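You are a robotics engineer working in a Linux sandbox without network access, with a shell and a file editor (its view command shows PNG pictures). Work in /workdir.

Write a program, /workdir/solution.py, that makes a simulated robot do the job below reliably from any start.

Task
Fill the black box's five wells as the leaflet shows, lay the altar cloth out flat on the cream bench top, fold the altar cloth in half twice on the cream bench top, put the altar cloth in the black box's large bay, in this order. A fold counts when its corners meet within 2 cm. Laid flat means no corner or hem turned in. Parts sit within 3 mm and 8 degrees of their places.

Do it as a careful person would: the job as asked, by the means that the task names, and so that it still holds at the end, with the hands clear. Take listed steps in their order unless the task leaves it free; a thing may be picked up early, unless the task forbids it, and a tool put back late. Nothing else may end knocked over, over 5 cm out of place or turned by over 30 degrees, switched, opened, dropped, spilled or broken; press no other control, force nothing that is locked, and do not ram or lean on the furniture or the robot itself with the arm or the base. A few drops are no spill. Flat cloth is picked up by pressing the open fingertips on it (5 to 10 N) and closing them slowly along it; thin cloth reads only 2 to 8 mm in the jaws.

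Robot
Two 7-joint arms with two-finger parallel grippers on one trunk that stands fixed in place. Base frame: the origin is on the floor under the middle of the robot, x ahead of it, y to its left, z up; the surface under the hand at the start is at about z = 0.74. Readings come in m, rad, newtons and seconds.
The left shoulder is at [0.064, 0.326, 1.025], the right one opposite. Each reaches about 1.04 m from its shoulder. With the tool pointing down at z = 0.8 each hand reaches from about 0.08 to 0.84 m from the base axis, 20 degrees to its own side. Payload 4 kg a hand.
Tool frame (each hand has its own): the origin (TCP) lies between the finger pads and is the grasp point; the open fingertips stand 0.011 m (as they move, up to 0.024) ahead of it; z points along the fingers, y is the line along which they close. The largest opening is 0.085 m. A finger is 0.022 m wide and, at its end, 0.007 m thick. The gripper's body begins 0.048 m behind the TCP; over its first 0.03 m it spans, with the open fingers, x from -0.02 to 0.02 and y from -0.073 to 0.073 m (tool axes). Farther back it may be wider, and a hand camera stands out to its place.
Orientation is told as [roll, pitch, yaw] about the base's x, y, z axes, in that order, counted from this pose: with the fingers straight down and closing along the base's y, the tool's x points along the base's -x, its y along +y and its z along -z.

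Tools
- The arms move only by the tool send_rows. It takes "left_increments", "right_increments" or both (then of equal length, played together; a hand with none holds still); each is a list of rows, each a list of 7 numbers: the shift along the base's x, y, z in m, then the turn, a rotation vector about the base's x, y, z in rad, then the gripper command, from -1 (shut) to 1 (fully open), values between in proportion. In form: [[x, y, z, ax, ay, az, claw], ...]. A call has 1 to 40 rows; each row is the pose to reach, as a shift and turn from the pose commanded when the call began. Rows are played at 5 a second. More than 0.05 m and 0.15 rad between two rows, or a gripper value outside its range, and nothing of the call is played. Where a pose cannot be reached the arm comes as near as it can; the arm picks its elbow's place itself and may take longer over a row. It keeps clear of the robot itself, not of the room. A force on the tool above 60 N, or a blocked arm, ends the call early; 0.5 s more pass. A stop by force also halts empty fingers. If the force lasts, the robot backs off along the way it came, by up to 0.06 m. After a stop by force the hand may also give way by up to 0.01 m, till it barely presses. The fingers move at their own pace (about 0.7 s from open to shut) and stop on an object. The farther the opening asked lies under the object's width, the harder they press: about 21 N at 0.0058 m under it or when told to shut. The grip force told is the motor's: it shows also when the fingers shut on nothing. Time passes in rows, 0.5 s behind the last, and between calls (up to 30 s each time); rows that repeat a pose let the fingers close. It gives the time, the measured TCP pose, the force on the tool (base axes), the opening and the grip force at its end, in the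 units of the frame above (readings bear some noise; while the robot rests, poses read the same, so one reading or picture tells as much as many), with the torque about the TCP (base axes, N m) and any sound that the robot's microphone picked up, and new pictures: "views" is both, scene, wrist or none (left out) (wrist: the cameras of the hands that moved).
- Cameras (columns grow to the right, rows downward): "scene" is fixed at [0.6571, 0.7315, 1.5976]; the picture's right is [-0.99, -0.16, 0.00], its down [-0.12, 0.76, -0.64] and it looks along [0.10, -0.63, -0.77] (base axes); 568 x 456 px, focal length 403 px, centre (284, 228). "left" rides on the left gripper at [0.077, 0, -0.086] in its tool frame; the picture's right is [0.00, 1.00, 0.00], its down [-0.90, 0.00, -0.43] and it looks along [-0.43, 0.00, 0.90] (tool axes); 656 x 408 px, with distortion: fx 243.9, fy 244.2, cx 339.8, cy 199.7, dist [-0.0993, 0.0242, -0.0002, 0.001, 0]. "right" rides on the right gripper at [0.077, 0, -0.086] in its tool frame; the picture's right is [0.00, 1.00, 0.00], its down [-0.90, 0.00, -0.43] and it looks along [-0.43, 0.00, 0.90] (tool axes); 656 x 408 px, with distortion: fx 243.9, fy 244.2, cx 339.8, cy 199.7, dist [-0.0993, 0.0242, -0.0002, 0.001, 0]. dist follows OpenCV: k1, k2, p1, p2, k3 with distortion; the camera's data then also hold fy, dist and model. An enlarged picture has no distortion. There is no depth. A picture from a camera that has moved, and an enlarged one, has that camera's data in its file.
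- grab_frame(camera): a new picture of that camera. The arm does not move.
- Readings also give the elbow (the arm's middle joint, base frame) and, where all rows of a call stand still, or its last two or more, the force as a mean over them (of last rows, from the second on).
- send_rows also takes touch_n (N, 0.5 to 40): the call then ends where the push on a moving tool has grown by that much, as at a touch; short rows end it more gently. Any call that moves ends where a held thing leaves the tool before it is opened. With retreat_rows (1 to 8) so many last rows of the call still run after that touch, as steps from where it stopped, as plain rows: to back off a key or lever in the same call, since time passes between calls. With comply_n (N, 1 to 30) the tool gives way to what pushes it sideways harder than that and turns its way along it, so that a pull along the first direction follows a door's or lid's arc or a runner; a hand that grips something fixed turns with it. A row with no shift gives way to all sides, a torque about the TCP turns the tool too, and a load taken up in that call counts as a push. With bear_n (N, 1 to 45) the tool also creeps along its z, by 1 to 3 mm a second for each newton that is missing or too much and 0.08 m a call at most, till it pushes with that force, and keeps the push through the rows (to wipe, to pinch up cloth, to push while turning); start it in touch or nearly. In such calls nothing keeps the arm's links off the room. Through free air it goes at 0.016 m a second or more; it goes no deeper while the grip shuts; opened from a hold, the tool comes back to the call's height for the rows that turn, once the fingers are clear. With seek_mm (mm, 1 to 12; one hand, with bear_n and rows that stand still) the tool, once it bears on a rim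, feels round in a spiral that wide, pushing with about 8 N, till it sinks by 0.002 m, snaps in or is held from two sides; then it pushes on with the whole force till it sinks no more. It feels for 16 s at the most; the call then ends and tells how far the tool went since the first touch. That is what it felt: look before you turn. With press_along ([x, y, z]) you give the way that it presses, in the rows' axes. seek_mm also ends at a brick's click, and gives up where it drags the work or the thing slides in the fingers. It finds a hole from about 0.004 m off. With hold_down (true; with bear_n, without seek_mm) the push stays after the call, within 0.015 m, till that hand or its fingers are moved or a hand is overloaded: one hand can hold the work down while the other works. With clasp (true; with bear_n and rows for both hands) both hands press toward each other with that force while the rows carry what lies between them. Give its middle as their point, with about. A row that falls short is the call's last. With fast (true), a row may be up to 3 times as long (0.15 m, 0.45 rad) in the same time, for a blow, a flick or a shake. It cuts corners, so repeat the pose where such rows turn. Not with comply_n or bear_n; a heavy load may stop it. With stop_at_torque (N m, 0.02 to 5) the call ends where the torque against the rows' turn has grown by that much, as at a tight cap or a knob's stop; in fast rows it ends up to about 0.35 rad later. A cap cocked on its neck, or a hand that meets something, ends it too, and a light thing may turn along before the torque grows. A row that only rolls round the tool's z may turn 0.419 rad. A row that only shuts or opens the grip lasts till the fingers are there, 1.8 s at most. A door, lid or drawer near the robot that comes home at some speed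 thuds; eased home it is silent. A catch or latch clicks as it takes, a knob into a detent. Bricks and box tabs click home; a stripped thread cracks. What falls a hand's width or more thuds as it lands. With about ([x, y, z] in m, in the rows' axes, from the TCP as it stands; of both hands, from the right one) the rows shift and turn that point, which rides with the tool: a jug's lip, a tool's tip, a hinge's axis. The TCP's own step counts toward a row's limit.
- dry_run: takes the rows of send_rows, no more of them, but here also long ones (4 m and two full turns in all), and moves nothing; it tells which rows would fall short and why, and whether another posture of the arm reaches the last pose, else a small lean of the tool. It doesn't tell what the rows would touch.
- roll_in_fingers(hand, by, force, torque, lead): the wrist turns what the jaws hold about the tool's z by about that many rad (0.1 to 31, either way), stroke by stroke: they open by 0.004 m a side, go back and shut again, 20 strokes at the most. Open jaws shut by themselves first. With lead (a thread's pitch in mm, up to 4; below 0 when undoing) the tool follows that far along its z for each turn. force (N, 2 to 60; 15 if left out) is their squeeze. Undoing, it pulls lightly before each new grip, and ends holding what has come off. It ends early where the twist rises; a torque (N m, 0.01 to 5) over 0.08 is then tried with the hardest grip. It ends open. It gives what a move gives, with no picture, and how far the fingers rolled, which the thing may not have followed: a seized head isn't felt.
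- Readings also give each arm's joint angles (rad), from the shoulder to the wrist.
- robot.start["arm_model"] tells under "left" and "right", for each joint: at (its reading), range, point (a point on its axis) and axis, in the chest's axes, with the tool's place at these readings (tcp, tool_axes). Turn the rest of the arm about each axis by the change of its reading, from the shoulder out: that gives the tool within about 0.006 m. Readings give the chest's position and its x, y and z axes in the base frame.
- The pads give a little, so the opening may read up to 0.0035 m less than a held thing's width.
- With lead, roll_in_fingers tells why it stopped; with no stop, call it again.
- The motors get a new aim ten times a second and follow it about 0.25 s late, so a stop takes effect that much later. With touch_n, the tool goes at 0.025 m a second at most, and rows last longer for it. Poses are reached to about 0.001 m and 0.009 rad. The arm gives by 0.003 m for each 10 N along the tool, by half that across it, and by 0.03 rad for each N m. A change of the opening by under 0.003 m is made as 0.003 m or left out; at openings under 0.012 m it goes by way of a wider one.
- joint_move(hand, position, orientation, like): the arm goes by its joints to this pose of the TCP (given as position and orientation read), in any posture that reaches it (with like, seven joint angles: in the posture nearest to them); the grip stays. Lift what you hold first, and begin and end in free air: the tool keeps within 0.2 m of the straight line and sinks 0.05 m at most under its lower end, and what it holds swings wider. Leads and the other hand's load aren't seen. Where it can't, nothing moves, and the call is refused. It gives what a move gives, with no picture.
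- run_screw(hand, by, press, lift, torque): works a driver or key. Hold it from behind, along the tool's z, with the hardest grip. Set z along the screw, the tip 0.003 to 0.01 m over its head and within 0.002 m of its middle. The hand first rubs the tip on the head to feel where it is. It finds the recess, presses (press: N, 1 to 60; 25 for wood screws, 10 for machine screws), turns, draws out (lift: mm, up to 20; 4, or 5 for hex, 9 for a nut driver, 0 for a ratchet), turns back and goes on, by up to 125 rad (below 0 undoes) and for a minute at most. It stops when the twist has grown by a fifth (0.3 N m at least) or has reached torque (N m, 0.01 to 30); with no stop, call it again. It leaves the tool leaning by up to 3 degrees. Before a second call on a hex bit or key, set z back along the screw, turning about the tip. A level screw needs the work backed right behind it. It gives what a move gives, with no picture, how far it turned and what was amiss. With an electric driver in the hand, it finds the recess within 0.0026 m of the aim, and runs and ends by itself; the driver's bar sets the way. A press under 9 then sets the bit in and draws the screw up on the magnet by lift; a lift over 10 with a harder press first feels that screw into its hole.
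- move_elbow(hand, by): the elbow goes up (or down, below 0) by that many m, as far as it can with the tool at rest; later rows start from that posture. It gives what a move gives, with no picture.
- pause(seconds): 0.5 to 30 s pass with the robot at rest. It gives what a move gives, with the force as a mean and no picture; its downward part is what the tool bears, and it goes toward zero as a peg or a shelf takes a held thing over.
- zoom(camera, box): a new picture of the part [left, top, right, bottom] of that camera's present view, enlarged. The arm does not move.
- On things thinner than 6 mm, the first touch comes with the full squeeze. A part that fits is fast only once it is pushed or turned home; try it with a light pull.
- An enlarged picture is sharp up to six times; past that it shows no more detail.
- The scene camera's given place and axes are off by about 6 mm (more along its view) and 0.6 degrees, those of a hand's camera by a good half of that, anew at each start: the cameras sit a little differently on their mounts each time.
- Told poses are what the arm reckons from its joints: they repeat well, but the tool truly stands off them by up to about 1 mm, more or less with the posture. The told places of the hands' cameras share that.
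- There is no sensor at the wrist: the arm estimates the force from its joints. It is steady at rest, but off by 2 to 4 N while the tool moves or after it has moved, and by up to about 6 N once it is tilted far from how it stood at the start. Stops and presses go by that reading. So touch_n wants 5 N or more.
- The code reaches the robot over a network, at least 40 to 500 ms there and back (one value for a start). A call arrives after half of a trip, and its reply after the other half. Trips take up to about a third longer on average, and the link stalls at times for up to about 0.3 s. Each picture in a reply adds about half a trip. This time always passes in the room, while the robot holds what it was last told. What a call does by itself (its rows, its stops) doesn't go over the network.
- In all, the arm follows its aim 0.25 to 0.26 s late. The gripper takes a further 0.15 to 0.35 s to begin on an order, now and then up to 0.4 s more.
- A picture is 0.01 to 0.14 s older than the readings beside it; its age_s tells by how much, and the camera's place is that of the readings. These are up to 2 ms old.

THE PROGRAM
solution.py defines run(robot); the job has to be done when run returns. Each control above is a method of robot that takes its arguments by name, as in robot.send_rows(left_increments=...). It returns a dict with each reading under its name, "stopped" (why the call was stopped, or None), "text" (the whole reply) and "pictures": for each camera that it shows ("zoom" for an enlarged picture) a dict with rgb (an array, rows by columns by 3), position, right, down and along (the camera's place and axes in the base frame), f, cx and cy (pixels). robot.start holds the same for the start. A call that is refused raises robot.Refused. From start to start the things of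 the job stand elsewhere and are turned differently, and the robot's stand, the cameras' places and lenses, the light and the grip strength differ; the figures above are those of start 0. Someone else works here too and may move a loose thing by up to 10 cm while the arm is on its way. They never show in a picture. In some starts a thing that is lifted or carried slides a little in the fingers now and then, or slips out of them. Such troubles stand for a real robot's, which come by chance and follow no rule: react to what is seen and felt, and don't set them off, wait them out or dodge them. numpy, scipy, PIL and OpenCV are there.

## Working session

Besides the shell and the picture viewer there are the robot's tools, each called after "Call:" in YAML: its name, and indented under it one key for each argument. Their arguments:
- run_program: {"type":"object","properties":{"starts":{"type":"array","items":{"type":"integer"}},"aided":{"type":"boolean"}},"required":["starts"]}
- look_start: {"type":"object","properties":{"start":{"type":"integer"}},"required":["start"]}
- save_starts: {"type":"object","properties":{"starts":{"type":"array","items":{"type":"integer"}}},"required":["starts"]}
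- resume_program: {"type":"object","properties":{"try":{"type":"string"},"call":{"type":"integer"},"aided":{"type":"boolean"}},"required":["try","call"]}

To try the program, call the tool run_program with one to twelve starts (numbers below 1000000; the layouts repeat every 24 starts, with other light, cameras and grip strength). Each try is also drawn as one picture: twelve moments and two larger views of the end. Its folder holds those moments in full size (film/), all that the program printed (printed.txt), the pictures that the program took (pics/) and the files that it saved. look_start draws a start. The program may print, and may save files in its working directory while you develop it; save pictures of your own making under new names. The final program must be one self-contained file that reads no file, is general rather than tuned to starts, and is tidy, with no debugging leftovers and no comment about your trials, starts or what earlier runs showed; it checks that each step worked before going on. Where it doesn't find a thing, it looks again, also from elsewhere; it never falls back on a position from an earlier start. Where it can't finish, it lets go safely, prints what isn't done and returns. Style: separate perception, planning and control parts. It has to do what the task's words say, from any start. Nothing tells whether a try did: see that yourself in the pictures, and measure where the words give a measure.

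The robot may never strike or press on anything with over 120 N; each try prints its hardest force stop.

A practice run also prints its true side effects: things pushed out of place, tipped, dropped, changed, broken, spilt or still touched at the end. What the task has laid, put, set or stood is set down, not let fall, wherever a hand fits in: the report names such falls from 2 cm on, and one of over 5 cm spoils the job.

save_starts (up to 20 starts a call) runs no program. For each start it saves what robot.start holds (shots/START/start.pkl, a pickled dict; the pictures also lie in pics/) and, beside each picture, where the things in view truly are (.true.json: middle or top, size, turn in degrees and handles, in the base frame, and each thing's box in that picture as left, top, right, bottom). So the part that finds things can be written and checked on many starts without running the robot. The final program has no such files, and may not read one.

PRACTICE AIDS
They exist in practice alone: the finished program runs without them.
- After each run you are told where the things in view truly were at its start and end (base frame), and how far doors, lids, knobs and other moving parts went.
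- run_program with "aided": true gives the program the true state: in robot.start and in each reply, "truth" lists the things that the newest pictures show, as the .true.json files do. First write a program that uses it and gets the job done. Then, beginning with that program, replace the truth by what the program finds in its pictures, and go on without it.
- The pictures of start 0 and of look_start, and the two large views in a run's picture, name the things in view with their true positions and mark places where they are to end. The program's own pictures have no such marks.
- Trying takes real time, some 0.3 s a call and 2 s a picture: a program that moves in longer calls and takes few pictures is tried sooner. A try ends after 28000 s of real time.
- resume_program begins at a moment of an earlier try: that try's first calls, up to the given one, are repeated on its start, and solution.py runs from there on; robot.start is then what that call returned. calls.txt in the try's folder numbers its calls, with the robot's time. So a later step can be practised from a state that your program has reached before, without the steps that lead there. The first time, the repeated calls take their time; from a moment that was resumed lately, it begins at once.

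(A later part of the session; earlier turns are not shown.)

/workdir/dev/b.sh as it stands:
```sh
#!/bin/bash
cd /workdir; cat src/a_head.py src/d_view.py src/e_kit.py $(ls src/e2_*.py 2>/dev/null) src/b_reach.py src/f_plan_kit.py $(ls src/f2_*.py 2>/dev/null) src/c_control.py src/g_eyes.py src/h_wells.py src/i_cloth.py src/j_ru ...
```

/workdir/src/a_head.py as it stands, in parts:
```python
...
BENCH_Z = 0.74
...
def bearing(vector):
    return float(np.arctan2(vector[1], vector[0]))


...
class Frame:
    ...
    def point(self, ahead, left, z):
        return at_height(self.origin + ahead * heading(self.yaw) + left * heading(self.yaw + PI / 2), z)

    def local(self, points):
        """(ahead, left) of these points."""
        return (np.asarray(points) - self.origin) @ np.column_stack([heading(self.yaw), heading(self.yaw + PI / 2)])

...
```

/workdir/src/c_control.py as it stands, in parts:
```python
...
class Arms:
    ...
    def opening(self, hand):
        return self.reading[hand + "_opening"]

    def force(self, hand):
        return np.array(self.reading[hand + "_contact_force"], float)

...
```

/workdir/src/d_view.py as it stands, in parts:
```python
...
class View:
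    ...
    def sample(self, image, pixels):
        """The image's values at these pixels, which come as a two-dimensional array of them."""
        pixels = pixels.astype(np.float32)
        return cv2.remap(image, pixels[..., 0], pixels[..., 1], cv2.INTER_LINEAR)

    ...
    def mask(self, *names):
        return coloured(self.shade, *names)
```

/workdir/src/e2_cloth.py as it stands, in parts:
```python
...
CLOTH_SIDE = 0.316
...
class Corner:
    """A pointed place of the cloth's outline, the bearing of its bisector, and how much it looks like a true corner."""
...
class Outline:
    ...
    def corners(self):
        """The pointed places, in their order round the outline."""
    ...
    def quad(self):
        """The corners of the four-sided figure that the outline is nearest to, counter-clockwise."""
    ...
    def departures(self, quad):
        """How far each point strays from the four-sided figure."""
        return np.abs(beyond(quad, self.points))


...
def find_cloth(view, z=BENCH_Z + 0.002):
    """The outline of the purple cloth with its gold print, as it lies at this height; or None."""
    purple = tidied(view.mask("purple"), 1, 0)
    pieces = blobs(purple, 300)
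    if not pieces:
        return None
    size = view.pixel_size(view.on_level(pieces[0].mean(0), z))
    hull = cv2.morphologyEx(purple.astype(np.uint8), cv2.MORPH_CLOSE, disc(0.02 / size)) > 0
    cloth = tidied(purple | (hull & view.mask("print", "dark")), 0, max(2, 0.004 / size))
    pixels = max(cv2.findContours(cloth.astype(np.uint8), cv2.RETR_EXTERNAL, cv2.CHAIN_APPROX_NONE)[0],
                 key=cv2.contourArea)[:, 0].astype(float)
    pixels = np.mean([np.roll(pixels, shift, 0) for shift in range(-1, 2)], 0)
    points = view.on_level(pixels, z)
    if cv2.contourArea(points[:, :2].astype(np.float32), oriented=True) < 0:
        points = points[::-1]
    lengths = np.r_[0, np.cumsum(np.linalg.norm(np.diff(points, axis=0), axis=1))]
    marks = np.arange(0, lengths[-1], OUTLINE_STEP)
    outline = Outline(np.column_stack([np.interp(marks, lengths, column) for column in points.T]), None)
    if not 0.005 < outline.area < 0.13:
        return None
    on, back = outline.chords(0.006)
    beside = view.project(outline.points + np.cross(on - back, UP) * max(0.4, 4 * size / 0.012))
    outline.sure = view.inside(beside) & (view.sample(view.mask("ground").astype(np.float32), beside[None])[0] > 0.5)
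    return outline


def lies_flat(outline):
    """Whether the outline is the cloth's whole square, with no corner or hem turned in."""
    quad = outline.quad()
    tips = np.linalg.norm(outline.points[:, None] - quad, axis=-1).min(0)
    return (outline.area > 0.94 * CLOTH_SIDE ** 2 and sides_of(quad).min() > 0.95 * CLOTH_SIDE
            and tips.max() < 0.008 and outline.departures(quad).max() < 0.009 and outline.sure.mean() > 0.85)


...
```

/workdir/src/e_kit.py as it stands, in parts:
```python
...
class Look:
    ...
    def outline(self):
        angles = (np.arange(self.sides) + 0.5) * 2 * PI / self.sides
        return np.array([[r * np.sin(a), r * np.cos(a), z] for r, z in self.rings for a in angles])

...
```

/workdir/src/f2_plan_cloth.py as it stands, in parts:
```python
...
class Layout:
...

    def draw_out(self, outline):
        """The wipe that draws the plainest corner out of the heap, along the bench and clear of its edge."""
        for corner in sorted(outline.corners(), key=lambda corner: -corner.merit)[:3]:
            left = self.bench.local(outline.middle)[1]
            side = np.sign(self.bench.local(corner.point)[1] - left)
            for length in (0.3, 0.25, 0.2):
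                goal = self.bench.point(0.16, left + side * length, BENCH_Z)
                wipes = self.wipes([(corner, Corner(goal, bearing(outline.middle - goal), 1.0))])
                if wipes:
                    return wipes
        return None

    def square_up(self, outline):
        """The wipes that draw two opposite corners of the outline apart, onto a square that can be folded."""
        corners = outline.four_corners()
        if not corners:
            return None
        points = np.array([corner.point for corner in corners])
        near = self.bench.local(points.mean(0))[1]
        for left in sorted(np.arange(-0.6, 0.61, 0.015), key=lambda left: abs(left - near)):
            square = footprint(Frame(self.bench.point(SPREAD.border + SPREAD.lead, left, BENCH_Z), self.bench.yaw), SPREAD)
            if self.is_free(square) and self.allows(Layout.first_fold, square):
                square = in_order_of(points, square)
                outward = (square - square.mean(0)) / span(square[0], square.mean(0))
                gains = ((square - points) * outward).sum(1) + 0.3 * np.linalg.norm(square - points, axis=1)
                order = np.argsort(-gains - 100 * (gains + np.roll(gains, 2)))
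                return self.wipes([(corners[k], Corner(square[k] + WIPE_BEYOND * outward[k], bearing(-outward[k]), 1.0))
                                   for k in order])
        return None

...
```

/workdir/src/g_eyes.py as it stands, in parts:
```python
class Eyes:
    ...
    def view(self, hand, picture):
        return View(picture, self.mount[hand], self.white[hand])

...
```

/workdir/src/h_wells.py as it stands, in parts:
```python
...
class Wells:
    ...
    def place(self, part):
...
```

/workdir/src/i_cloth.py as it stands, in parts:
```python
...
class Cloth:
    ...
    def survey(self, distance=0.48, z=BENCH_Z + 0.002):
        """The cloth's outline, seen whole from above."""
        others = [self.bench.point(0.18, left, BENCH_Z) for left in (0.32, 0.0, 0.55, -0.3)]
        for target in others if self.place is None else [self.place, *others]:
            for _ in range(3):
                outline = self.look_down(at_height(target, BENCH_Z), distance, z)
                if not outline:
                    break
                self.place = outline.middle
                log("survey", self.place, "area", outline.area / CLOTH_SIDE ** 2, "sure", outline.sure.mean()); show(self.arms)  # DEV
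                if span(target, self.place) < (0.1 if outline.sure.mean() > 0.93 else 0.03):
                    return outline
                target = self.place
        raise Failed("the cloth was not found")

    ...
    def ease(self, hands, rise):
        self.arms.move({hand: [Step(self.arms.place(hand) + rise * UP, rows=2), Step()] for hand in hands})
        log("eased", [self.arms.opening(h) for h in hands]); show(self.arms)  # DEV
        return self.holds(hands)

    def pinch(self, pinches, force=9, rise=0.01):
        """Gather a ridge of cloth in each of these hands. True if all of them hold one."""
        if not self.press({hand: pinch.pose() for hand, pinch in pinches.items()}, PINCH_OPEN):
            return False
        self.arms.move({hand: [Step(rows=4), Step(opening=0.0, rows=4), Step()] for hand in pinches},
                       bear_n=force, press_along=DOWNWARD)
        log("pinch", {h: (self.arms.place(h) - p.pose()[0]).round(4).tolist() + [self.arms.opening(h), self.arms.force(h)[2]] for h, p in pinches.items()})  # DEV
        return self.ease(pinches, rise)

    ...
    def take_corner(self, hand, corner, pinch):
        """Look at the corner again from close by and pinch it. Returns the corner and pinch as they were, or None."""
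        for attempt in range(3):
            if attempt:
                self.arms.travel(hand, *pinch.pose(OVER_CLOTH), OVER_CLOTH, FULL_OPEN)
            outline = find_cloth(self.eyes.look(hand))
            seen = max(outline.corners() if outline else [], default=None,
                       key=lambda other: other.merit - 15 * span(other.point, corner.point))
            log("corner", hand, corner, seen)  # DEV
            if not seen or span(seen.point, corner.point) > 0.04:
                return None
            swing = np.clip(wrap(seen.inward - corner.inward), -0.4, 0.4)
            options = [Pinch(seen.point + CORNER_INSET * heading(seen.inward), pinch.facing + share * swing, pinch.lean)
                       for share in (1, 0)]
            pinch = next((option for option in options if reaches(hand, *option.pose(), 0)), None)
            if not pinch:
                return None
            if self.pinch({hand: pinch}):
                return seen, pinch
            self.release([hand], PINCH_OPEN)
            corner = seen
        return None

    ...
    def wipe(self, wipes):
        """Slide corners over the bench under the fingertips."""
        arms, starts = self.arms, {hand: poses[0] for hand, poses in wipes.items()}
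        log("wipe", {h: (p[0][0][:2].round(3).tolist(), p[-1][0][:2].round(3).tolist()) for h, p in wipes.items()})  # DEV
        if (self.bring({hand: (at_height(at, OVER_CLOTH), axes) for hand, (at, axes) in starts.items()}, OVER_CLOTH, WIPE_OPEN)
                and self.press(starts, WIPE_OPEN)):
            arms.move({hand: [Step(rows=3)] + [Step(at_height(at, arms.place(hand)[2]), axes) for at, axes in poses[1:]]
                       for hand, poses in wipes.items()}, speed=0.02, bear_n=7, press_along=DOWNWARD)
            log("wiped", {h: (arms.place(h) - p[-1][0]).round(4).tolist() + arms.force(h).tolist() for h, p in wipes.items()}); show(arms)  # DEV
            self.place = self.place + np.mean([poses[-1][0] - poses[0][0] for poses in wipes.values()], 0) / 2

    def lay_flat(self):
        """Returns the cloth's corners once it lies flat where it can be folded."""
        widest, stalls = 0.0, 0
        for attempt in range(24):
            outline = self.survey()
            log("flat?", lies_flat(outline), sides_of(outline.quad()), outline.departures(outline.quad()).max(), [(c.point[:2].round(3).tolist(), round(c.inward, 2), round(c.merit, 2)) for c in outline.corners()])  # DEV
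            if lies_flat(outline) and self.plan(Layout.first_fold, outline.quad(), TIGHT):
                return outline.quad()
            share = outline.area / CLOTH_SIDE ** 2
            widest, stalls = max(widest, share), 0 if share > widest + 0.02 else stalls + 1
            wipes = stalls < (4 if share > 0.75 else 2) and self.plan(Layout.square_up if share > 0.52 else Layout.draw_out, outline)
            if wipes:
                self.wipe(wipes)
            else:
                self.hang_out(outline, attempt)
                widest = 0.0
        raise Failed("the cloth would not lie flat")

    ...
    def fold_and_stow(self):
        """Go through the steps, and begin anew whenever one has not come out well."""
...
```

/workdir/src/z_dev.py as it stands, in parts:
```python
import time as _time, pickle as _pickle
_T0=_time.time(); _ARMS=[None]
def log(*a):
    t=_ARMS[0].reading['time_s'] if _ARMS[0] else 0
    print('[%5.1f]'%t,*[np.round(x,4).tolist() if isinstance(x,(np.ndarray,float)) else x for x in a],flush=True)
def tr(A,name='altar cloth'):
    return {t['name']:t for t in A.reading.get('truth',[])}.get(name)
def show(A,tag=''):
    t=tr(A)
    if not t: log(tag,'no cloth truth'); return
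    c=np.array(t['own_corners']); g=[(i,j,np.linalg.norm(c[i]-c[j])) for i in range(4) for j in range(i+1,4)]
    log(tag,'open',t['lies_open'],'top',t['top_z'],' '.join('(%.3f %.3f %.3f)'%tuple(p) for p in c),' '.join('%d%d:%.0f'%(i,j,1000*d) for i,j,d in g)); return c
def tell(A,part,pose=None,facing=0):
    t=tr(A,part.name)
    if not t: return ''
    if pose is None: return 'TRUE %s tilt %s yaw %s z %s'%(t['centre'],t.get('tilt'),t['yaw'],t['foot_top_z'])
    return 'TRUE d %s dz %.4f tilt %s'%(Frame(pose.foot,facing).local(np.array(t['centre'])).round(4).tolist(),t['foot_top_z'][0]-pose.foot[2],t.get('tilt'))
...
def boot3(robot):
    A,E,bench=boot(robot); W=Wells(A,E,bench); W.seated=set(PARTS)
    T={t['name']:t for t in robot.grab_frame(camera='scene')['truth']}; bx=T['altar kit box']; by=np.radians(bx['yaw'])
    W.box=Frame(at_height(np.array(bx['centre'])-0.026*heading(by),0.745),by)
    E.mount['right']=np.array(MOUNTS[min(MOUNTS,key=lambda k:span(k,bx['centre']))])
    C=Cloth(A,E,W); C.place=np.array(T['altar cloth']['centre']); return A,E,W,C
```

```bash
cd /workdir; python3 - <<'E'
s=open('/workdir/src/e2_cloth.py').read()
s=s.replace('''(view.sample(view.mask("ground").astype(np.float32), beside[None])[0] > 0.5)''','''(view.sample(view.mask("ground", "print").astype(np.float32), beside[None])[0] > 0.5)''')
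open('/workdir/src/e2_cloth.py','w').write(s)
s=open('/workdir/src/f2_plan_cloth.py').read()
old=s[s.index("    def draw_out(self"):s.index("    def square_up(self")]
new='''    def draw_out(self, outline):
        """The wipe that draws a plain, outlying corner of the heap along the bench, to the side where there is room."""
        left = self.bench.local(outline.middle)[1]
        side = np.sign(self.bench.local(self.box.origin)[1] + 0.45 - left)
        outlying = [(corner.merit + 5 * out, corner) for corner in outline.corners()
                    for out in [side * (self.bench.local(corner.point)[1] - left)] if out > 0.03 and corner.merit > 0.6]
        for (_, corner), length in itertools.product(sorted(outlying, key=lambda option: -option[0]), (0.3, 0.25, 0.2)):
            goal = self.bench.point(0.16, left + side * length, BENCH_Z)
            wipes = self.wipes([(corner, Corner(goal, bearing(outline.middle - goal), 1.0))])
            if wipes:
                return wipes
        return None

'''
s=s.replace(old,new)
open('/workdir/src/f2_plan_cloth.py','w').write(s)
s=open('/workdir/src/z_dev.py').read()
s=s.replace('''    print('[%5.1f]'%t,''','''    if t>CAP[0]: CAP[0]=1e9; 1/0
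    print('[%5.1f]'%t,''').replace("_ARMS=[None]","_ARMS=[None]; CAP=[1e9]")
old=s[s.index("def show("):s.index("def tell(")]
new='''def show(A,tag=''):
    t=tr(A)
    if not t: log(tag,'no cloth truth'); return
    c=np.array(t['own_corners']); g=[(i,j,np.linalg.norm(c[i]-c[j])) for i in range(4) for j in range(i+1,4)]
    log(tag,'open',t['lies_open'],'top',t['top_z'],' '.join('(%.0f %.0f %.0f)'%tuple(1000*(p-[0,0,0.74])) for p in c),' '.join('%.0f'%(1000*d) for i,j,d in g)); return c
'''
s=s.replace(old,new)
open('/workdir/src/z_dev.py','w').write(s)
s=open('/workdir/src/i_cloth.py').read()
old=s[s.index('            log("flat?"'):s.index("            if lies_flat(outline) and")]
s=s.replace(old,'''            log("flat?", lies_flat(outline), "%.2f" % (outline.area / CLOTH_SIDE ** 2), "dep %.3f" % outline.departures(outline.quad()).max(), " ".join("(%.0f %.0f m%.1f)" % (*1000 * c.point[:2], c.merit) for c in outline.corners()))  # DEV
''')
s=s.replace('''                log("survey", self.place, "area", outline.area / CLOTH_SIDE ** 2, "sure", outline.sure.mean()); show(self.arms)  # DEV''','''                show(self.arms, "survey")  # DEV''')
s=s.replace('''            log("corner", hand, corner, seen)  # DEV''','''            log("corner", hand, seen and (seen.point - corner.point)[:2])  # DEV''')
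s=s.replace('''            log("wiped", {h: (arms.place(h) - p[-1][0]).round(4).tolist() + arms.force(h).tolist() for h, p in wipes.items()}); show(arms)  # DEV''','''            show(arms, "wiped")  # DEV''')
s=s.replace('''        log("eased", [self.arms.opening(h) for h in hands]); show(self.arms)  # DEV''','''        log("eased", [self.arms.opening(h) for h in hands])  # DEV''')
i=s.index('        log("pinch", {h'); j=s.index("\n",i); s=s[:i]+s[j+1:]
open('/workdir/src/i_cloth.py','w').write(s)
E
cat > dev/e56.py <<'E'
DEBUG=True; STOP=0
def run(robot):
    A,E,W,C=boot3(robot); CAP[0]=A.reading['time_s']+85
    try: C.fold_and_stow(); log('DONE')
    except (ZeroDivisionError,Failed) as e: print('stop',e)
    show(A,'end'); log('cpu',_time.process_time(),'real',_time.time()-_T0)
E
dev/b.sh e56
```

```text
(no output)
```

Call:
resume_program:
  try: "040_start8"
  call: 80
  aided: true

```text
start 8: the program ran to its end; ended at 196 s after 29 calls; force stops 0; side effects: none; picture: runs/075_start8/film.png
truly, at the start (base frame, m): altar kit box middle [0.735, -0.328, 0.757], turned -110.0 degrees; votive candle middle [0.531, -0.289, 0.769], turned -89.0 degrees; moon oil bottle middle [0.663, -0.066, 0.779], turned -89.0 degrees; rose salt jar middle [0.534, -0.389, 0.771], turned -90.0 degrees; jade point middle [0.549, -0.215, 0.776], turned -67.0 degrees; incense tube middle [0.543, -0.345, 0.772], turned -92.0 degrees; altar cloth middle [0.677, 0.399, 0.761], its own corners [[0.578, 0.473, 0.742], [0.596, 0.325, 0.741], [0.648, 0.278, 0.741], [0.799, 0.43, 0.741]], 33% lying open; cream bench top top [0.85, 0.1, 0.74], turned 180.0 degrees; black box's large bay top [0.743, -0.303, 0.744], turned 160.0 degrees
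truly, at the end (base frame, m): altar kit box middle [0.735, -0.328, 0.757], turned -109.0 degrees; votive candle middle [0.776, -0.454, 0.781], turned -90.0 degrees; moon oil bottle middle [0.737, -0.44, 0.791], turned -89.0 degrees; rose salt jar middle [0.698, -0.427, 0.783], turned -164.0 degrees; altar cloth middle [0.673, 0.254, 0.741], its own corners [[0.521, 0.411, 0.741], [0.513, 0.098, 0.741], [0.825, 0.097, 0.741], [0.835, 0.411, 0.741]], 100% lying open; cream bench top top [0.85, 0.1, 0.74], turned 180.0 degrees; black box's large bay top [0.743, -0.304, 0.744], turned 161.0 degrees
[144.6] edge Frame(origin=array([0.49, 0.  , 0.  ]), yaw=np.float64(0.0)) Frame(origin=array([ 0.48816773, -0.00078969,  0.        ]), yaw=np.float64(-0.0016176657878771636))
[148.1] survey open 0.33 top 0.812 (578 473 2) (596 325 1) (648 278 1) (799 430 1) 149 207 225 70 229 214
[148.1] flat? False 0.33 dep 0.105 (756 451 m0.6) (578 473 m0.0) (595 326 m1.0) (647 279 m1.0) (800 354 m0.7) (797 429 m0.7)
[148.1] wipe {'left': ([0.667, 0.299], [0.652, 0.115])}
[160.7] wiped open 0.7 top 0.785 (586 493 1) (516 332 1) (653 88 1) (847 323 1) 176 411 311 280 331 305
[165.7] survey open 0.71 top 0.785 (586 493 1) (516 332 1) (651 89 1) (848 323 1) 176 409 312 278 332 306
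[165.7] flat? False 0.67 dep 0.107 (585 490 m1.0) (517 332 m0.8) (649 90 m0.9) (844 323 m0.9)
[165.7] wipe {'left': ([0.545, 0.335], [0.528, 0.14]), 'right': ([0.652, 0.118], [0.815, 0.14])}
[177.2] wiped open 0.91 top 0.764 (529 425 1) (525 110 1) (839 126 9) (840 368 1) 315 431 316 315 407 242
[181.0] survey open 0.92 top 0.764 (529 424 1) (528 110 1) (836 115 1) (840 368 1) 314 436 316 308 405 253
[181.0] flat? False 0.90 dep 0.159 (531 422 m1.0) (529 110 m0.7) (833 115 m0.9) (838 365 m0.9)
[181.0] wipe {'left': ([0.814, 0.351], [0.816, 0.398]), 'right': ([0.545, 0.132], [0.527, 0.11])}
[190.7] wiped open 1.0 top 0.744 (521 411 1) (508 93 1) (825 96 1) (839 411 1) 318 438 318 317 459 315
[194.7] survey open 1.0 top 0.748 (521 411 1) (513 98 1) (825 97 1) (835 411 1) 313 437 314 312 449 314
[194.7] flat? True 0.97 dep 0.005 (523 408 m1.0) (512 100 m0.7) (821 97 m0.8) (832 407 m0.8)
stop division by zero
[194.7] end open 1.0 top 0.748 (521 411 1) (513 98 1) (825 97 1) (835 411 1) 313 437 314 312 449 314
[194.7] cpu 2.0899 real 149.4118
```

```bash
cd /workdir; ls; wc -l src/*; cat dev/b.sh; cat src/a_head.py src/j_run.py src/z_dev.py
```

```text
dev
pics
runs
shots
solution.py
src
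start0
tmp
    88 src/a_head.py
    68 src/b_reach.py
   117 src/c_control.py
   117 src/d_view.py
   158 src/e2_cloth.py
   350 src/e_kit.py
   455 src/f2_plan_cloth.py
   132 src/f_plan_kit.py
    40 src/g_eyes.py
   291 src/h_wells.py
   365 src/i_cloth.py
    47 src/j_run.py
    34 src/z_dev.py
  2262 total
#!/bin/bash
cd /workdir; cat src/a_head.py src/d_view.py src/e_kit.py $(ls src/e2_*.py 2>/dev/null) src/b_reach.py src/f_plan_kit.py $(ls src/f2_*.py 2>/dev/null) src/c_control.py src/g_eyes.py src/h_wells.py src/i_cloth.py src/j_run.py src/z_dev.py dev/$1.py > solution.py; python3 -c "import ast;ast.parse(open('solution.py').read())"
"""Altar kit: fill the five wells, lay the cloth flat, fold it twice and put it in the bay."""
import functools
import itertools
from dataclasses import dataclass

import cv2
import numpy as np
from scipy.optimize import least_squares
from scipy.spatial.transform import Rotation

PI = np.pi
UP = np.array([0.0, 0.0, 1.0])
HANDS = ("left", "right")
BENCH_Z = 0.74
FULL_OPEN = 0.085


class Failed(Exception):
    """A step cannot be finished."""


# ======================================================================================
# Geometry
# ======================================================================================

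def turn(vector):
    return cv2.Rodrigues(np.array(vector, float))[0]


def heading(angle):
    return np.array([np.cos(angle), np.sin(angle), 0.0])


def bearing(vector):
    return float(np.arctan2(vector[1], vector[0]))


def wrap(angle, period=2 * PI):
    return (angle + period / 2) % period - period / 2


def unit(vector):
    return np.asarray(vector, float) / np.linalg.norm(vector)


def at_height(point, z):
    return np.array([point[0], point[1], z])


def span(a, b):
    """Horizontal distance."""
    return float(np.hypot(a[0] - b[0], a[1] - b[1]))


@dataclass
class Frame:
    """A level frame: a point, and the bearing of its first axis."""
    origin: np.ndarray
    yaw: float

    def point(self, ahead, left, z):
        return at_height(self.origin + ahead * heading(self.yaw) + left * heading(self.yaw + PI / 2), z)

    def local(self, points):
        """(ahead, left) of these points."""
        return (np.asarray(points) - self.origin) @ np.column_stack([heading(self.yaw), heading(self.yaw + PI / 2)])

    def grid(self, aheads, lefts, z):
        return (at_height(self.origin, z) + np.asarray(aheads)[:, None, None] * heading(self.yaw)
                + np.asarray(lefts)[None, :, None] * heading(self.yaw + PI / 2))


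TOOL_DOWN = np.diag([-1.0, 1.0, -1.0])


def tool(facing, lean=0.0, side=0.0):
    """Tool axes with the camera on the side `facing`. The fingers swing from straight down
    toward that side by `lean`, and then about the level facing axis toward its left by `side`."""
    return turn(UP * facing) @ turn([side, 0, 0]) @ turn([0, -lean, 0]) @ turn(UP * PI) @ TOOL_DOWN


def swing_and_facing(axes):
    """Split tool axes into the least swing from straight down and the facing before it."""
    normal = np.array([axes[1, 2], -axes[0, 2], 0.0])
    size = np.linalg.norm(normal)
    swing = normal / size * np.arctan2(size, -axes[2, 2]) if size > 1e-9 else np.zeros(3)
    return swing, bearing(turn(-swing) @ axes[:, 0])



# ======================================================================================
# The job
# ======================================================================================

def look_for_bench(arms, eyes):
    """The bench's frame, from the first pictures or else from looks ahead."""
    bench = find_bench([eyes.view(hand, eyes.lens[hand]) for hand in HANDS])
    for hand in HANDS:
        arms.reset_posture(hand, *rest_pose(hand))
    for lean, facing in ((PLUMB_LEAN, 0.0), (0.8, 0.5), (0.8, -0.5)):
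        if not bench:
            arms.move({hand: [Step(rest_pose(hand)[0], tool(facing, lean))] for hand in HANDS})
            bench = find_bench([eyes.look(hand, rebalance=True) for hand in HANDS])
    if not bench:
        raise Failed("the bench was not found")
    return bench


def withdraw(arms):
    """Set down what the hands still hold, open them and bring them clear."""
    for hand in HANDS:
        if arms.asked[hand] < 0.01 and arms.opening(hand) > HELD_OPENING:
            arms.go(hand, Step(at_height(arms.place(hand), TOUCH_Z)), touch_n=7)
            arms.go(hand, Step(opening=min(FULL_OPEN, arms.opening(hand) + 0.02), rows=3))
        arms.travel(hand, *rest_pose(hand), OVER_PARTS, FULL_OPEN)


def run(robot):
    arms = Arms(robot)
    _ARMS[0] = arms  # DEV
    eyes, wells, cloth = Eyes(robot, arms), None, None
    try:
        wells = Wells(arms, eyes, look_for_bench(arms, eyes))
        wells.fill()
        cloth = Cloth(arms, eyes, wells)
        cloth.fold_and_stow()
    except (Failed, robot.Refused) as trouble:
        print("Stopped:", trouble)
    if cloth:
        cloth.set_down()
    withdraw(arms)
    undone = [f"seat the {part.name}" for part in PARTS if not wells or part not in wells.seated]
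    undone += CLOTH_STEPS[cloth.done if cloth else 0:]
    print("Not done: " + "; ".join(undone) if undone else "The job is done.")
    show(arms, "end"); log("cpu", _time.process_time(), "real", _time.time() - _T0)  # DEV
import time as _time, pickle as _pickle
_T0=_time.time(); _ARMS=[None]; CAP=[1e9]
def log(*a):
    t=_ARMS[0].reading['time_s'] if _ARMS[0] else 0
    if t>CAP[0]: CAP[0]=1e9; 1/0
    print('[%5.1f]'%t,*[np.round(x,4).tolist() if isinstance(x,(np.ndarray,float)) else x for x in a],flush=True)
def tr(A,name='altar cloth'):
    return {t['name']:t for t in A.reading.get('truth',[])}.get(name)
def show(A,tag=''):
    t=tr(A)
    if not t: log(tag,'no cloth truth'); return
    c=np.array(t['own_corners']); g=[(i,j,np.linalg.norm(c[i]-c[j])) for i in range(4) for j in range(i+1,4)]
    log(tag,'open',t['lies_open'],'top',t['top_z'],' '.join('(%.0f %.0f %.0f)'%tuple(1000*(p-[0,0,0.74])) for p in c),' '.join('%.0f'%(1000*d) for i,j,d in g)); return c
def tell(A,part,pose=None,facing=0):
    t=tr(A,part.name)
    if not t: return ''
    if pose is None: return 'TRUE %s tilt %s yaw %s z %s'%(t['centre'],t.get('tilt'),t['yaw'],t['foot_top_z'])
    return 'TRUE d %s dz %.4f tilt %s'%(Frame(pose.foot,facing).local(np.array(t['centre'])).round(4).tolist(),t['foot_top_z'][0]-pose.foot[2],t.get('tilt'))
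def boot(robot):
    r=robot.pause(seconds=0.5); g=lambda h:1.0 if r[h+'_opening']>0.08 else -1.0 if r[h+'_opening']<0.01 else r[h+'_opening']/0.0425-1
    robot.start=robot.send_rows(left_increments=[[0,0,0,0,0,0,g('left')]],right_increments=[[0,0,0,0,0,0,g('right')]],views='wrist')
    A=Arms(robot); _ARMS[0]=A; E=Eyes(robot,A); t=tr(A,'cream bench top'); yaw=wrap(np.radians(t['yaw']),PI)
    top=np.array(t.get('top',t.get('centre'))); return A,E,Frame(heading(yaw)*(top@heading(yaw)-0.36),yaw)
DEBUG=False; STOP=0
def boot2(robot,lead=None):
    A,E,bench=boot(robot); W=Wells(A,E,bench); W.seated=set(PARTS); W.prepare()
    return A,E,W,Cloth(A,E,W)
MOUNTS={(0.77,-0.38):[0.0026, -0.0038, -0.0004, 0.002, -0.0033, -0.0024],(0.735,-0.328):[0.0013, -0.0021, 0.0021, -0.0013, 0.0015, -0.0004],(0.76,-0.366):[-0.0001, -0.0035, -0.0022, -0.0052, 0.0018, 0.0039],(0.75,-0.336):[-0.001, 0.0022, 0.001, 0.0015, 0.0031, 0.002]}
def boot3(robot):
    A,E,bench=boot(robot); W=Wells(A,E,bench); W.seated=set(PARTS)
    T={t['name']:t for t in robot.grab_frame(camera='scene')['truth']}; bx=T['altar kit box']; by=np.radians(bx['yaw'])
    W.box=Frame(at_height(np.array(bx['centre'])-0.026*heading(by),0.745),by)
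    E.mount['right']=np.array(MOUNTS[min(MOUNTS,key=lambda k:span(k,bx['centre']))])
    C=Cloth(A,E,W); C.place=np.array(T['altar cloth']['centre']); return A,E,W,C
```

```bash
cd /workdir; cat src/i_cloth.py
```

```text
# ======================================================================================
# Control: the cloth
# ======================================================================================

PINCH_OPEN, WIPE_OPEN, HELD_OPENING = 0.042, 0.013, 0.0008
OVER_CLOTH = 0.85
DOWNWARD = [0, 0, -1]
CLOTH_STEPS = ("lay the cloth flat", "fold it once", "fold it again", "put it in the bay")


class Cloth:
    """Lays the cloth flat, folds it twice and puts it in the bay."""

    def __init__(self, arms, eyes, wells):
        self.arms, self.eyes, self.wells = arms, eyes, wells
        self.bench, self.place, self.done = wells.bench, None, 0

    def plan(self, step, *args):
        """What a planning step of Layout gives with the usual leans, or else with any."""
        plans = (step(Layout(self.bench, self.wells.box, self.wells.hand, usual), *args) for usual in (True, False))
        return next(filter(None, plans), None)

    # ---- looking

    def bring(self, poses, height, opening=FULL_OPEN):
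        """Bring these open hands to their poses by way of this height, and any other hand out of their way."""
        arms = self.arms

        def paths(goals):
            return {hand: [Step(at_height(arms.place(hand), max(arms.place(hand)[2], height))),
                           Step(*goals.get(hand, rest_pose(hand)), opening)] for hand in HANDS}

        rows = arms.poses(paths(poses))
        if all(hands_apart({"left": left[:2], "right": right[:2]}) for left, right in zip(*rows.values())):
            if arms.move(paths(poses)):
                return True
        if not arms.move(paths({})):
            for hand in HANDS:
                arms.reset_posture(hand, *rest_pose(hand))
        return arms.move(paths(poses))

    def look_down(self, target, distance, z):
        """The outline as a hand sees it from above, if possible the hand whose camera is calibrated."""
        hands = sorted(HANDS, key=lambda hand: hand != self.wells.hand)
        for leans, hand in itertools.product(((PLUMB_LEAN, 0.6), (0.75, 0.9, 1.05)), hands):
            pose = viewpoint(hand, target, distance, (self.bench.yaw, bearing(target - SHOULDER[hand])), leans, 0.25)
            if pose:
                self.bring({hand: pose}, OVER_PARTS)
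                outline = find_cloth(self.eyes.look(hand, rebalance=True), z)
                if outline and self.bench.local(outline.middle)[0] < 0.38:
                    return find_cloth(self.eyes.close_up(hand, outline.points, 0.025), z)
                break
        return None

    def survey(self, distance=0.48, z=BENCH_Z + 0.002):
        """The cloth's outline, seen whole from above."""
        others = [self.bench.point(0.18, left, BENCH_Z) for left in (0.32, 0.0, 0.55, -0.3)]
        for target in others if self.place is None else [self.place, *others]:
            for _ in range(3):
                outline = self.look_down(at_height(target, BENCH_Z), distance, z)
                if not outline:
                    break
                self.place = outline.middle
                show(self.arms, "survey")  # DEV
                if span(target, self.place) < (0.1 if outline.sure.mean() > 0.93 else 0.03):
                    return outline
                target = self.place
        raise Failed("the cloth was not found")

    def measure(self, model):
        """The corners of the cloth if it lies neatly on a patch like the model, or None."""
        return neat_quad(self.survey(0.14 + sides_of(model).mean(), model[0, 2]), model)

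    def lies_on(self, quad):
        """Whether the edges that the calibrated camera sees just now are still those of this patch."""
        outline = find_cloth(self.eyes.look(self.wells.hand), quad[0, 2])
        outline and log("lies on", outline.sure.sum(), np.percentile(outline.departures(quad)[outline.sure], [50, 75, 90]) if outline.sure.any() else None)  # DEV
        return bool(outline) and outline.sure.sum() > 25 and np.percentile(outline.departures(quad)[outline.sure], 75) < 0.008

    # ---- handling

    def hover(self, pinches):
        return self.bring({hand: pinch.pose(OVER_CLOTH) for hand, pinch in pinches.items()}, OVER_CLOTH)

    def holds(self, hands):
        return all(self.arms.asked[hand] < 0.01 and HELD_OPENING < self.arms.opening(hand) < 0.02 for hand in hands)

    def press(self, poses, opening):
        """Set the open fingertips on the cloth."""
        arms = self.arms
        if not arms.move({hand: [Step(at_height(at, 0.812), axes, opening), Step(at_height(at, 0.776))]
                          for hand, (at, axes) in poses.items()}):
            return False
        arms.move({hand: [Step(at_height(at, 0.755 - 1.6 * opening ** 2))] for hand, (at, _) in poses.items()}, touch_n=6)
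        return True

    def ease(self, hands, rise):
        self.arms.move({hand: [Step(self.arms.place(hand) + rise * UP, rows=2), Step()] for hand in hands})
        log("eased", [self.arms.opening(h) for h in hands])  # DEV
        return self.holds(hands)

    def pinch(self, pinches, force=9, rise=0.01):
        """Gather a ridge of cloth in each of these hands. True if all of them hold one."""
        if not self.press({hand: pinch.pose() for hand, pinch in pinches.items()}, PINCH_OPEN):
            return False
        self.arms.move({hand: [Step(rows=4), Step(opening=0.0, rows=4), Step()] for hand in pinches},
                       bear_n=force, press_along=DOWNWARD)
        return self.ease(pinches, rise)

    def follow(self, route, speed=0.03):
        """Play a route of poses. True if the cloth is still held at its end."""
        paths = {hand: [Step(*poses[hand]) for poses in route] for hand in route[0]}
        return self.arms.move(paths, speed=speed) and self.holds(paths)

    def release(self, hands, opening=0.032):
        arms = self.arms
        arms.move({hand: [Step(opening=opening), Step(rows=2), Step(arms.place(hand) - 0.07 * arms.axes(hand)[:, 2])]
                   for hand in hands})
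        show(arms, "released")  # DEV

    def lay(self, hold, goal, route, sweep):
        """Lift the held cloth, lay it down along the route and let go. True if it was held to the end."""
        count = len(sweep.waypoints) - 1
        if not self.follow(route[:-count], 0.04):
            return False
        show(self.arms, "hang"); DEBUG and [self.eyes.look(h) for h in route[0]]  # DEV
        if not self.follow(route[-count:]):
            return False
        show(self.arms, "laid"); DEBUG and [self.eyes.look(h) for h in route[0]]  # DEV
        self.place = footprint(goal, sweep).mean(0)
        self.release(hold.pinches)
        return True

    def set_down(self):
        """Bring whatever the hands still hold down to the bench, and open them."""
        arms = self.arms
        holding = [hand for hand in HANDS if self.holds([hand])]
        empty = [hand for hand in HANDS if arms.asked[hand] < 0.06 and hand not in holding and arms.place(hand)[2] < 0.83]
        if empty:
            self.release(empty, PINCH_OPEN)
        if holding and min(arms.place(hand)[2] for hand in holding) > 0.8:
            for hand in set(HANDS) - set(holding):
                arms.go(hand, Step(*rest_pose(hand), FULL_OPEN))
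            middle = np.mean([arms.place(hand) for hand in holding], 0)
            self.place = self.plan(Layout.landing, middle)[0]
            for z, options in ((middle[2] - 0.3 * (middle[2] - 0.8), {}), (0.8, {}), (0.775, {"touch_n": 8})):
                shift = at_height(self.place, z) - np.mean([arms.place(hand) for hand in holding], 0)
                arms.move({hand: [Step(arms.place(hand) + shift)] for hand in holding}, speed=0.03, **options)
        if holding:
            self.release(holding, PINCH_OPEN)

    # ---- laying flat

    def take_corner(self, hand, corner, pinch):
        """Look at the corner again from close by and pinch it. Returns the corner and pinch as they were, or None."""
        for attempt in range(3):
            if attempt:
                self.arms.travel(hand, *pinch.pose(OVER_CLOTH), OVER_CLOTH, FULL_OPEN)
            outline = find_cloth(self.eyes.look(hand))
            seen = max(outline.corners() if outline else [], default=None,
                       key=lambda other: other.merit - 15 * span(other.point, corner.point))
            log("corner", hand, seen and (seen.point - corner.point)[:2])  # DEV
            if not seen or span(seen.point, corner.point) > 0.04:
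                return None
            swing = np.clip(wrap(seen.inward - corner.inward), -0.4, 0.4)
            options = [Pinch(seen.point + CORNER_INSET * heading(seen.inward), pinch.facing + share * swing, pinch.lean)
                       for share in (1, 0)]
            pinch = next((option for option in options if reaches(hand, *option.pose(), 0)), None)
            if not pinch:
                return None
            if self.pinch({hand: pinch}):
                return seen, pinch
            self.release([hand], PINCH_OPEN)
            corner = seen
        return None

    def spread(self, corners, pinches):
        """Take two neighbouring corners, draw their edge taut, let the cloth hang and lay it out."""
        arms = self.arms
        if not self.hover(pinches):
            return
        for hand in sorted(corners, key=lambda hand: corners[hand].merit):
            taken = self.take_corner(hand, corners[hand], pinches[hand])
            if not taken:
                return
            corners[hand], pinches[hand] = taken
        width = span(*(pinch.point for pinch in pinches.values()))
        slack, taut = (Layout.squared(pinches, corners, size) for size in (min(width, 0.2), TAUT_SPAN))
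        route = [hold.poses(hold.line, 0.86, 0.0, 0.6, 0) for hold in (slack, taut)]
        if not (all(route) and self.follow(route[:1])):
            return
        arms.move({hand: [Step(*pose)] for hand, pose in route[1].items()}, touch_n=7)
        width = TAUT_SPAN - sum(span(arms.place(hand), pose[0]) for hand, pose in route[1].items())
        log("stretched", width, [arms.force(h) for h in HANDS], [arms.opening(h) for h in HANDS]); show(arms)  # DEV
        hold = Layout.squared(pinches, corners, width)
        plan = self.holds(HANDS) and self.plan(Layout.lay_flat, hold)
        if plan:
            self.lay(hold, *plan, SPREAD)

    def hang_out(self, outline, attempt):
        """Let the cloth hang by two corners, or else from one hand, so that its folds fall out."""
        pair = self.plan(Layout.choose_pair, outline, attempt)
        single = not pair and self.plan(Layout.choose_one, outline, attempt)
        if pair:
            self.spread(*pair)
        elif not single:
            raise Failed("the cloth lies out of reach")
        elif self.hover(single[0].pinches) and self.pinch(single[0].pinches):
            self.lay(*single, HANG)
        self.set_down()

    def wipe(self, wipes):
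        """Slide corners over the bench under the fingertips."""
        arms, starts = self.arms, {hand: poses[0] for hand, poses in wipes.items()}
        log("wipe", {h: (p[0][0][:2].round(3).tolist(), p[-1][0][:2].round(3).tolist()) for h, p in wipes.items()})  # DEV
        if (self.bring({hand: (at_height(at, OVER_CLOTH), axes) for hand, (at, axes) in starts.items()}, OVER_CLOTH, WIPE_OPEN)
                and self.press(starts, WIPE_OPEN)):
            arms.move({hand: [Step(rows=3)] + [Step(at_height(at, arms.place(hand)[2]), axes) for at, axes in poses[1:]]
                       for hand, poses in wipes.items()}, speed=0.02, bear_n=7, press_along=DOWNWARD)
            show(arms, "wiped")  # DEV
            self.place = self.place + np.mean([poses[-1][0] - poses[0][0] for poses in wipes.values()], 0) / 2

    def lay_flat(self):
        """Returns the cloth's corners once it lies flat where it can be folded."""
        widest, stalls = 0.0, 0
        for attempt in range(24):
            outline = self.survey()
            log("flat?", lies_flat(outline), "%.2f" % (outline.area / CLOTH_SIDE ** 2), "dep %.3f" % outline.departures(outline.quad()).max(), " ".join("(%.0f %.0f m%.1f)" % (*1000 * c.point[:2], c.merit) for c in outline.corners()))  # DEV
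            if lies_flat(outline) and self.plan(Layout.first_fold, outline.quad(), TIGHT):
                return outline.quad()
            share = outline.area / CLOTH_SIDE ** 2
            widest, stalls = max(widest, share), 0 if share > widest + 0.02 else stalls + 1
            wipes = stalls < (4 if share > 0.75 else 2) and self.plan(Layout.square_up if share > 0.52 else Layout.draw_out, outline)
            if wipes:
                self.wipe(wipes)
            else:
                self.hang_out(outline, attempt)
                widest = 0.0
        raise Failed("the cloth would not lie flat")

    # ---- folding and stowing

    def first_fold(self, quad):
        """Lift the flat cloth by its middle line and lay it down doubled. Returns its corners if it lies neatly, or None."""
        for _ in range(3):
            plan = quad is not None and self.plan(Layout.first_fold, quad, TIGHT)
            if not plan:
                return None
            hold, goal, route = plan
            log("fold 1", {h: (p.point[:2].round(4).tolist(), round(p.facing, 2), round(p.lean, 2)) for h, p in hold.pinches.items()}, goal)  # DEV
            if self.hover(hold.pinches) and self.lies_on(quad) and self.pinch(hold.pinches):
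                laid = self.lay(hold, goal, route, FIRST_FOLD)
                self.set_down()
                return self.measure(footprint(goal, FIRST_FOLD) + (HALF_Z - BENCH_Z) * UP) if laid else None
            self.set_down()
            quad = self.measure(quad)
        return None

    def slide(self, hand, poses):
        """Slide the stack over the bench under the open fingertips."""
        arms, (at, axes) = self.arms, poses[0]
        if self.bring({hand: (at_height(at, OVER_CLOTH), axes)}, OVER_CLOTH, EDGE_OPEN) and self.press({hand: poses[0]}, EDGE_OPEN):
            steps = [Step(at_height(at, arms.place(hand)[2]), axes) for at, axes in poses[1:]]
            arms.go(hand, Step(rows=2), *steps, Step(), speed=0.02, spin=0.12, bear_n=6, press_along=DOWNWARD)
            log("slid", hand, arms.place(hand) - poses[-1][0], arms.force(hand))  # DEV
            arms.go(hand, Step(arms.place(hand) + 0.05 * UP, rows=2))
            show(arms, "slid")  # DEV

    def take_flap(self, carry):
        """Shut the jaws on the faces of the overhanging flap. True if they hold it."""
        arms, hand = self.arms, carry.hand
        before, low, under, raised, shut = carry.grip
        if (self.bring({hand: (at_height(before[0], OVER_CLOTH), before[1])}, OVER_CLOTH, EDGE_OPEN)
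                and arms.go(hand, Step(*before), Step(*low), Step(*under, rows=2), Step(*raised, rows=3), Step())):
            DEBUG and self.eyes.look(hand)  # DEV
            arms.go(hand, Step(*shut, 0.0, rows=6), Step(rows=2))
        log("flap", hand, arms.opening(hand), arms.force(hand), arms.reading[hand + "_joint angles"]); show(arms)  # DEV
        if self.holds([hand]):
            return True
        arms.go(hand, Step(opening=EDGE_OPEN, rows=3), Step(*before), Step(at_height(before[0], OVER_CLOTH)))
        return False

    def carry_flap(self, quad, slide_step, carry_step):
        """Slide the stack until a flap overhangs, and carry it by that as the planning step says.
        Returns the patch where it should then lie, or None."""
        for _ in range(6):
            carry = self.plan(carry_step, quad, TIGHT)
            log("carry", carry_step.__name__, carry and carry.hand, self.bench.local(quad))  # DEV
            if carry and self.take_flap(carry):
                return self.finish(carry, quad, carry_step)
            if not carry:
                slide = self.plan(slide_step, quad, TIGHT)
                if not slide:
                    return None
                hand, poses, quad = slide
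                self.slide(hand, poses)
            self.place = quad.mean(0)
            quad = fit_patch(self.survey(0.3, quad[0, 2]), quad, self.bench)
            if quad is None:
                return None
        return None

    def finish(self, carry, quad, carry_step):
        """Lift the held flap, lay it down and let go. Returns the patch where the cloth should then lie, or None."""
        arms, hand = self.arms, carry.hand
        held = self.follow([{hand: pose} for pose in carry.lift], 0.028)
        log("lifted", held, arms.opening(hand), arms.reading[hand + "_joint angles"]); show(arms); DEBUG and self.eyes.look(hand)  # DEV
        if held and carry_step is Layout.stow and self.wells.note_box(self.eyes.look(hand)):
            log("box seen", self.wells.box)  # DEV
            carry = self.plan(carry_step, quad, 0.0) or carry
            carry.lay.insert(0, carry.lift[-1])
        held = held and self.follow([{hand: pose} for pose in carry.lay], 0.02)
        log("laid", held, arms.opening(hand), arms.force(hand), arms.reading[hand + "_joint angles"]); show(arms); DEBUG and self.eyes.look(hand)  # DEV
        if held:
            self.place = carry.patch.mean(0)
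            arms.go(hand, Step(*carry.leave[0], carry.opening, rows=4), Step(), Step(*carry.leave[1], rows=3),
                    Step(at_height(carry.leave[1][0], OVER_PARTS)))
        self.set_down()
        arms.reset_posture(hand, *rest_pose(hand))
        show(arms, "left")  # DEV
        return carry.patch if held else None

    def find_edge_again(self):
        """Measure the bench's edge with the calibrated camera."""
        hand = self.wells.hand
        for left in (0.0, -0.15, -0.3):
            pose = viewpoint(hand, self.bench.point(0.05, left, BENCH_Z), 0.3, (self.bench.yaw,))
            if pose and self.bring({hand: pose}, OVER_PARTS):
                bench = find_bench([self.eyes.look(hand)])
                log("edge", self.bench, bench)  # DEV
                if bench and span(bench.origin, self.bench.origin) < 0.03:
                    self.bench = bench
                    return

    def second_fold(self, half):
        """Returns the quarter's corners if it lies neatly, or None."""
        patch = self.carry_flap(half, Layout.slide_half, Layout.second_fold)
        return None if patch is None else self.measure(patch)

    def stow(self, quarter):
        """Returns the quarter's corners if it lies neatly in the bay, or None."""
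        self.wells.find_box_again()
        patch = self.carry_flap(quarter, Layout.slide_quarter, Layout.stow)
        quad = None if patch is None else self.measure(patch)
        return quad if quad is not None and np.abs(self.wells.box.local(quad)).max() < BAY_HALF + 0.003 else None

    def fold_and_stow(self):
        """Go through the steps, and begin anew whenever one has not come out well."""
        self.find_edge_again()
        for _ in range(4):
            self.done = 0
            quad = self.lay_flat()
            for step in (self.first_fold, self.second_fold, self.stow):
                self.done += 1
                DEBUG and STOP == self.done - 1 and 1 / 0  # DEV
                quad = step(quad)
                if quad is None:
                    break
            else:
                self.done += 1
                return self.wells.check(self.eyes.look(self.wells.hand))
            log("AGAIN after", self.done)  # DEV
        raise Failed("the cloth would not stay neatly folded")
```

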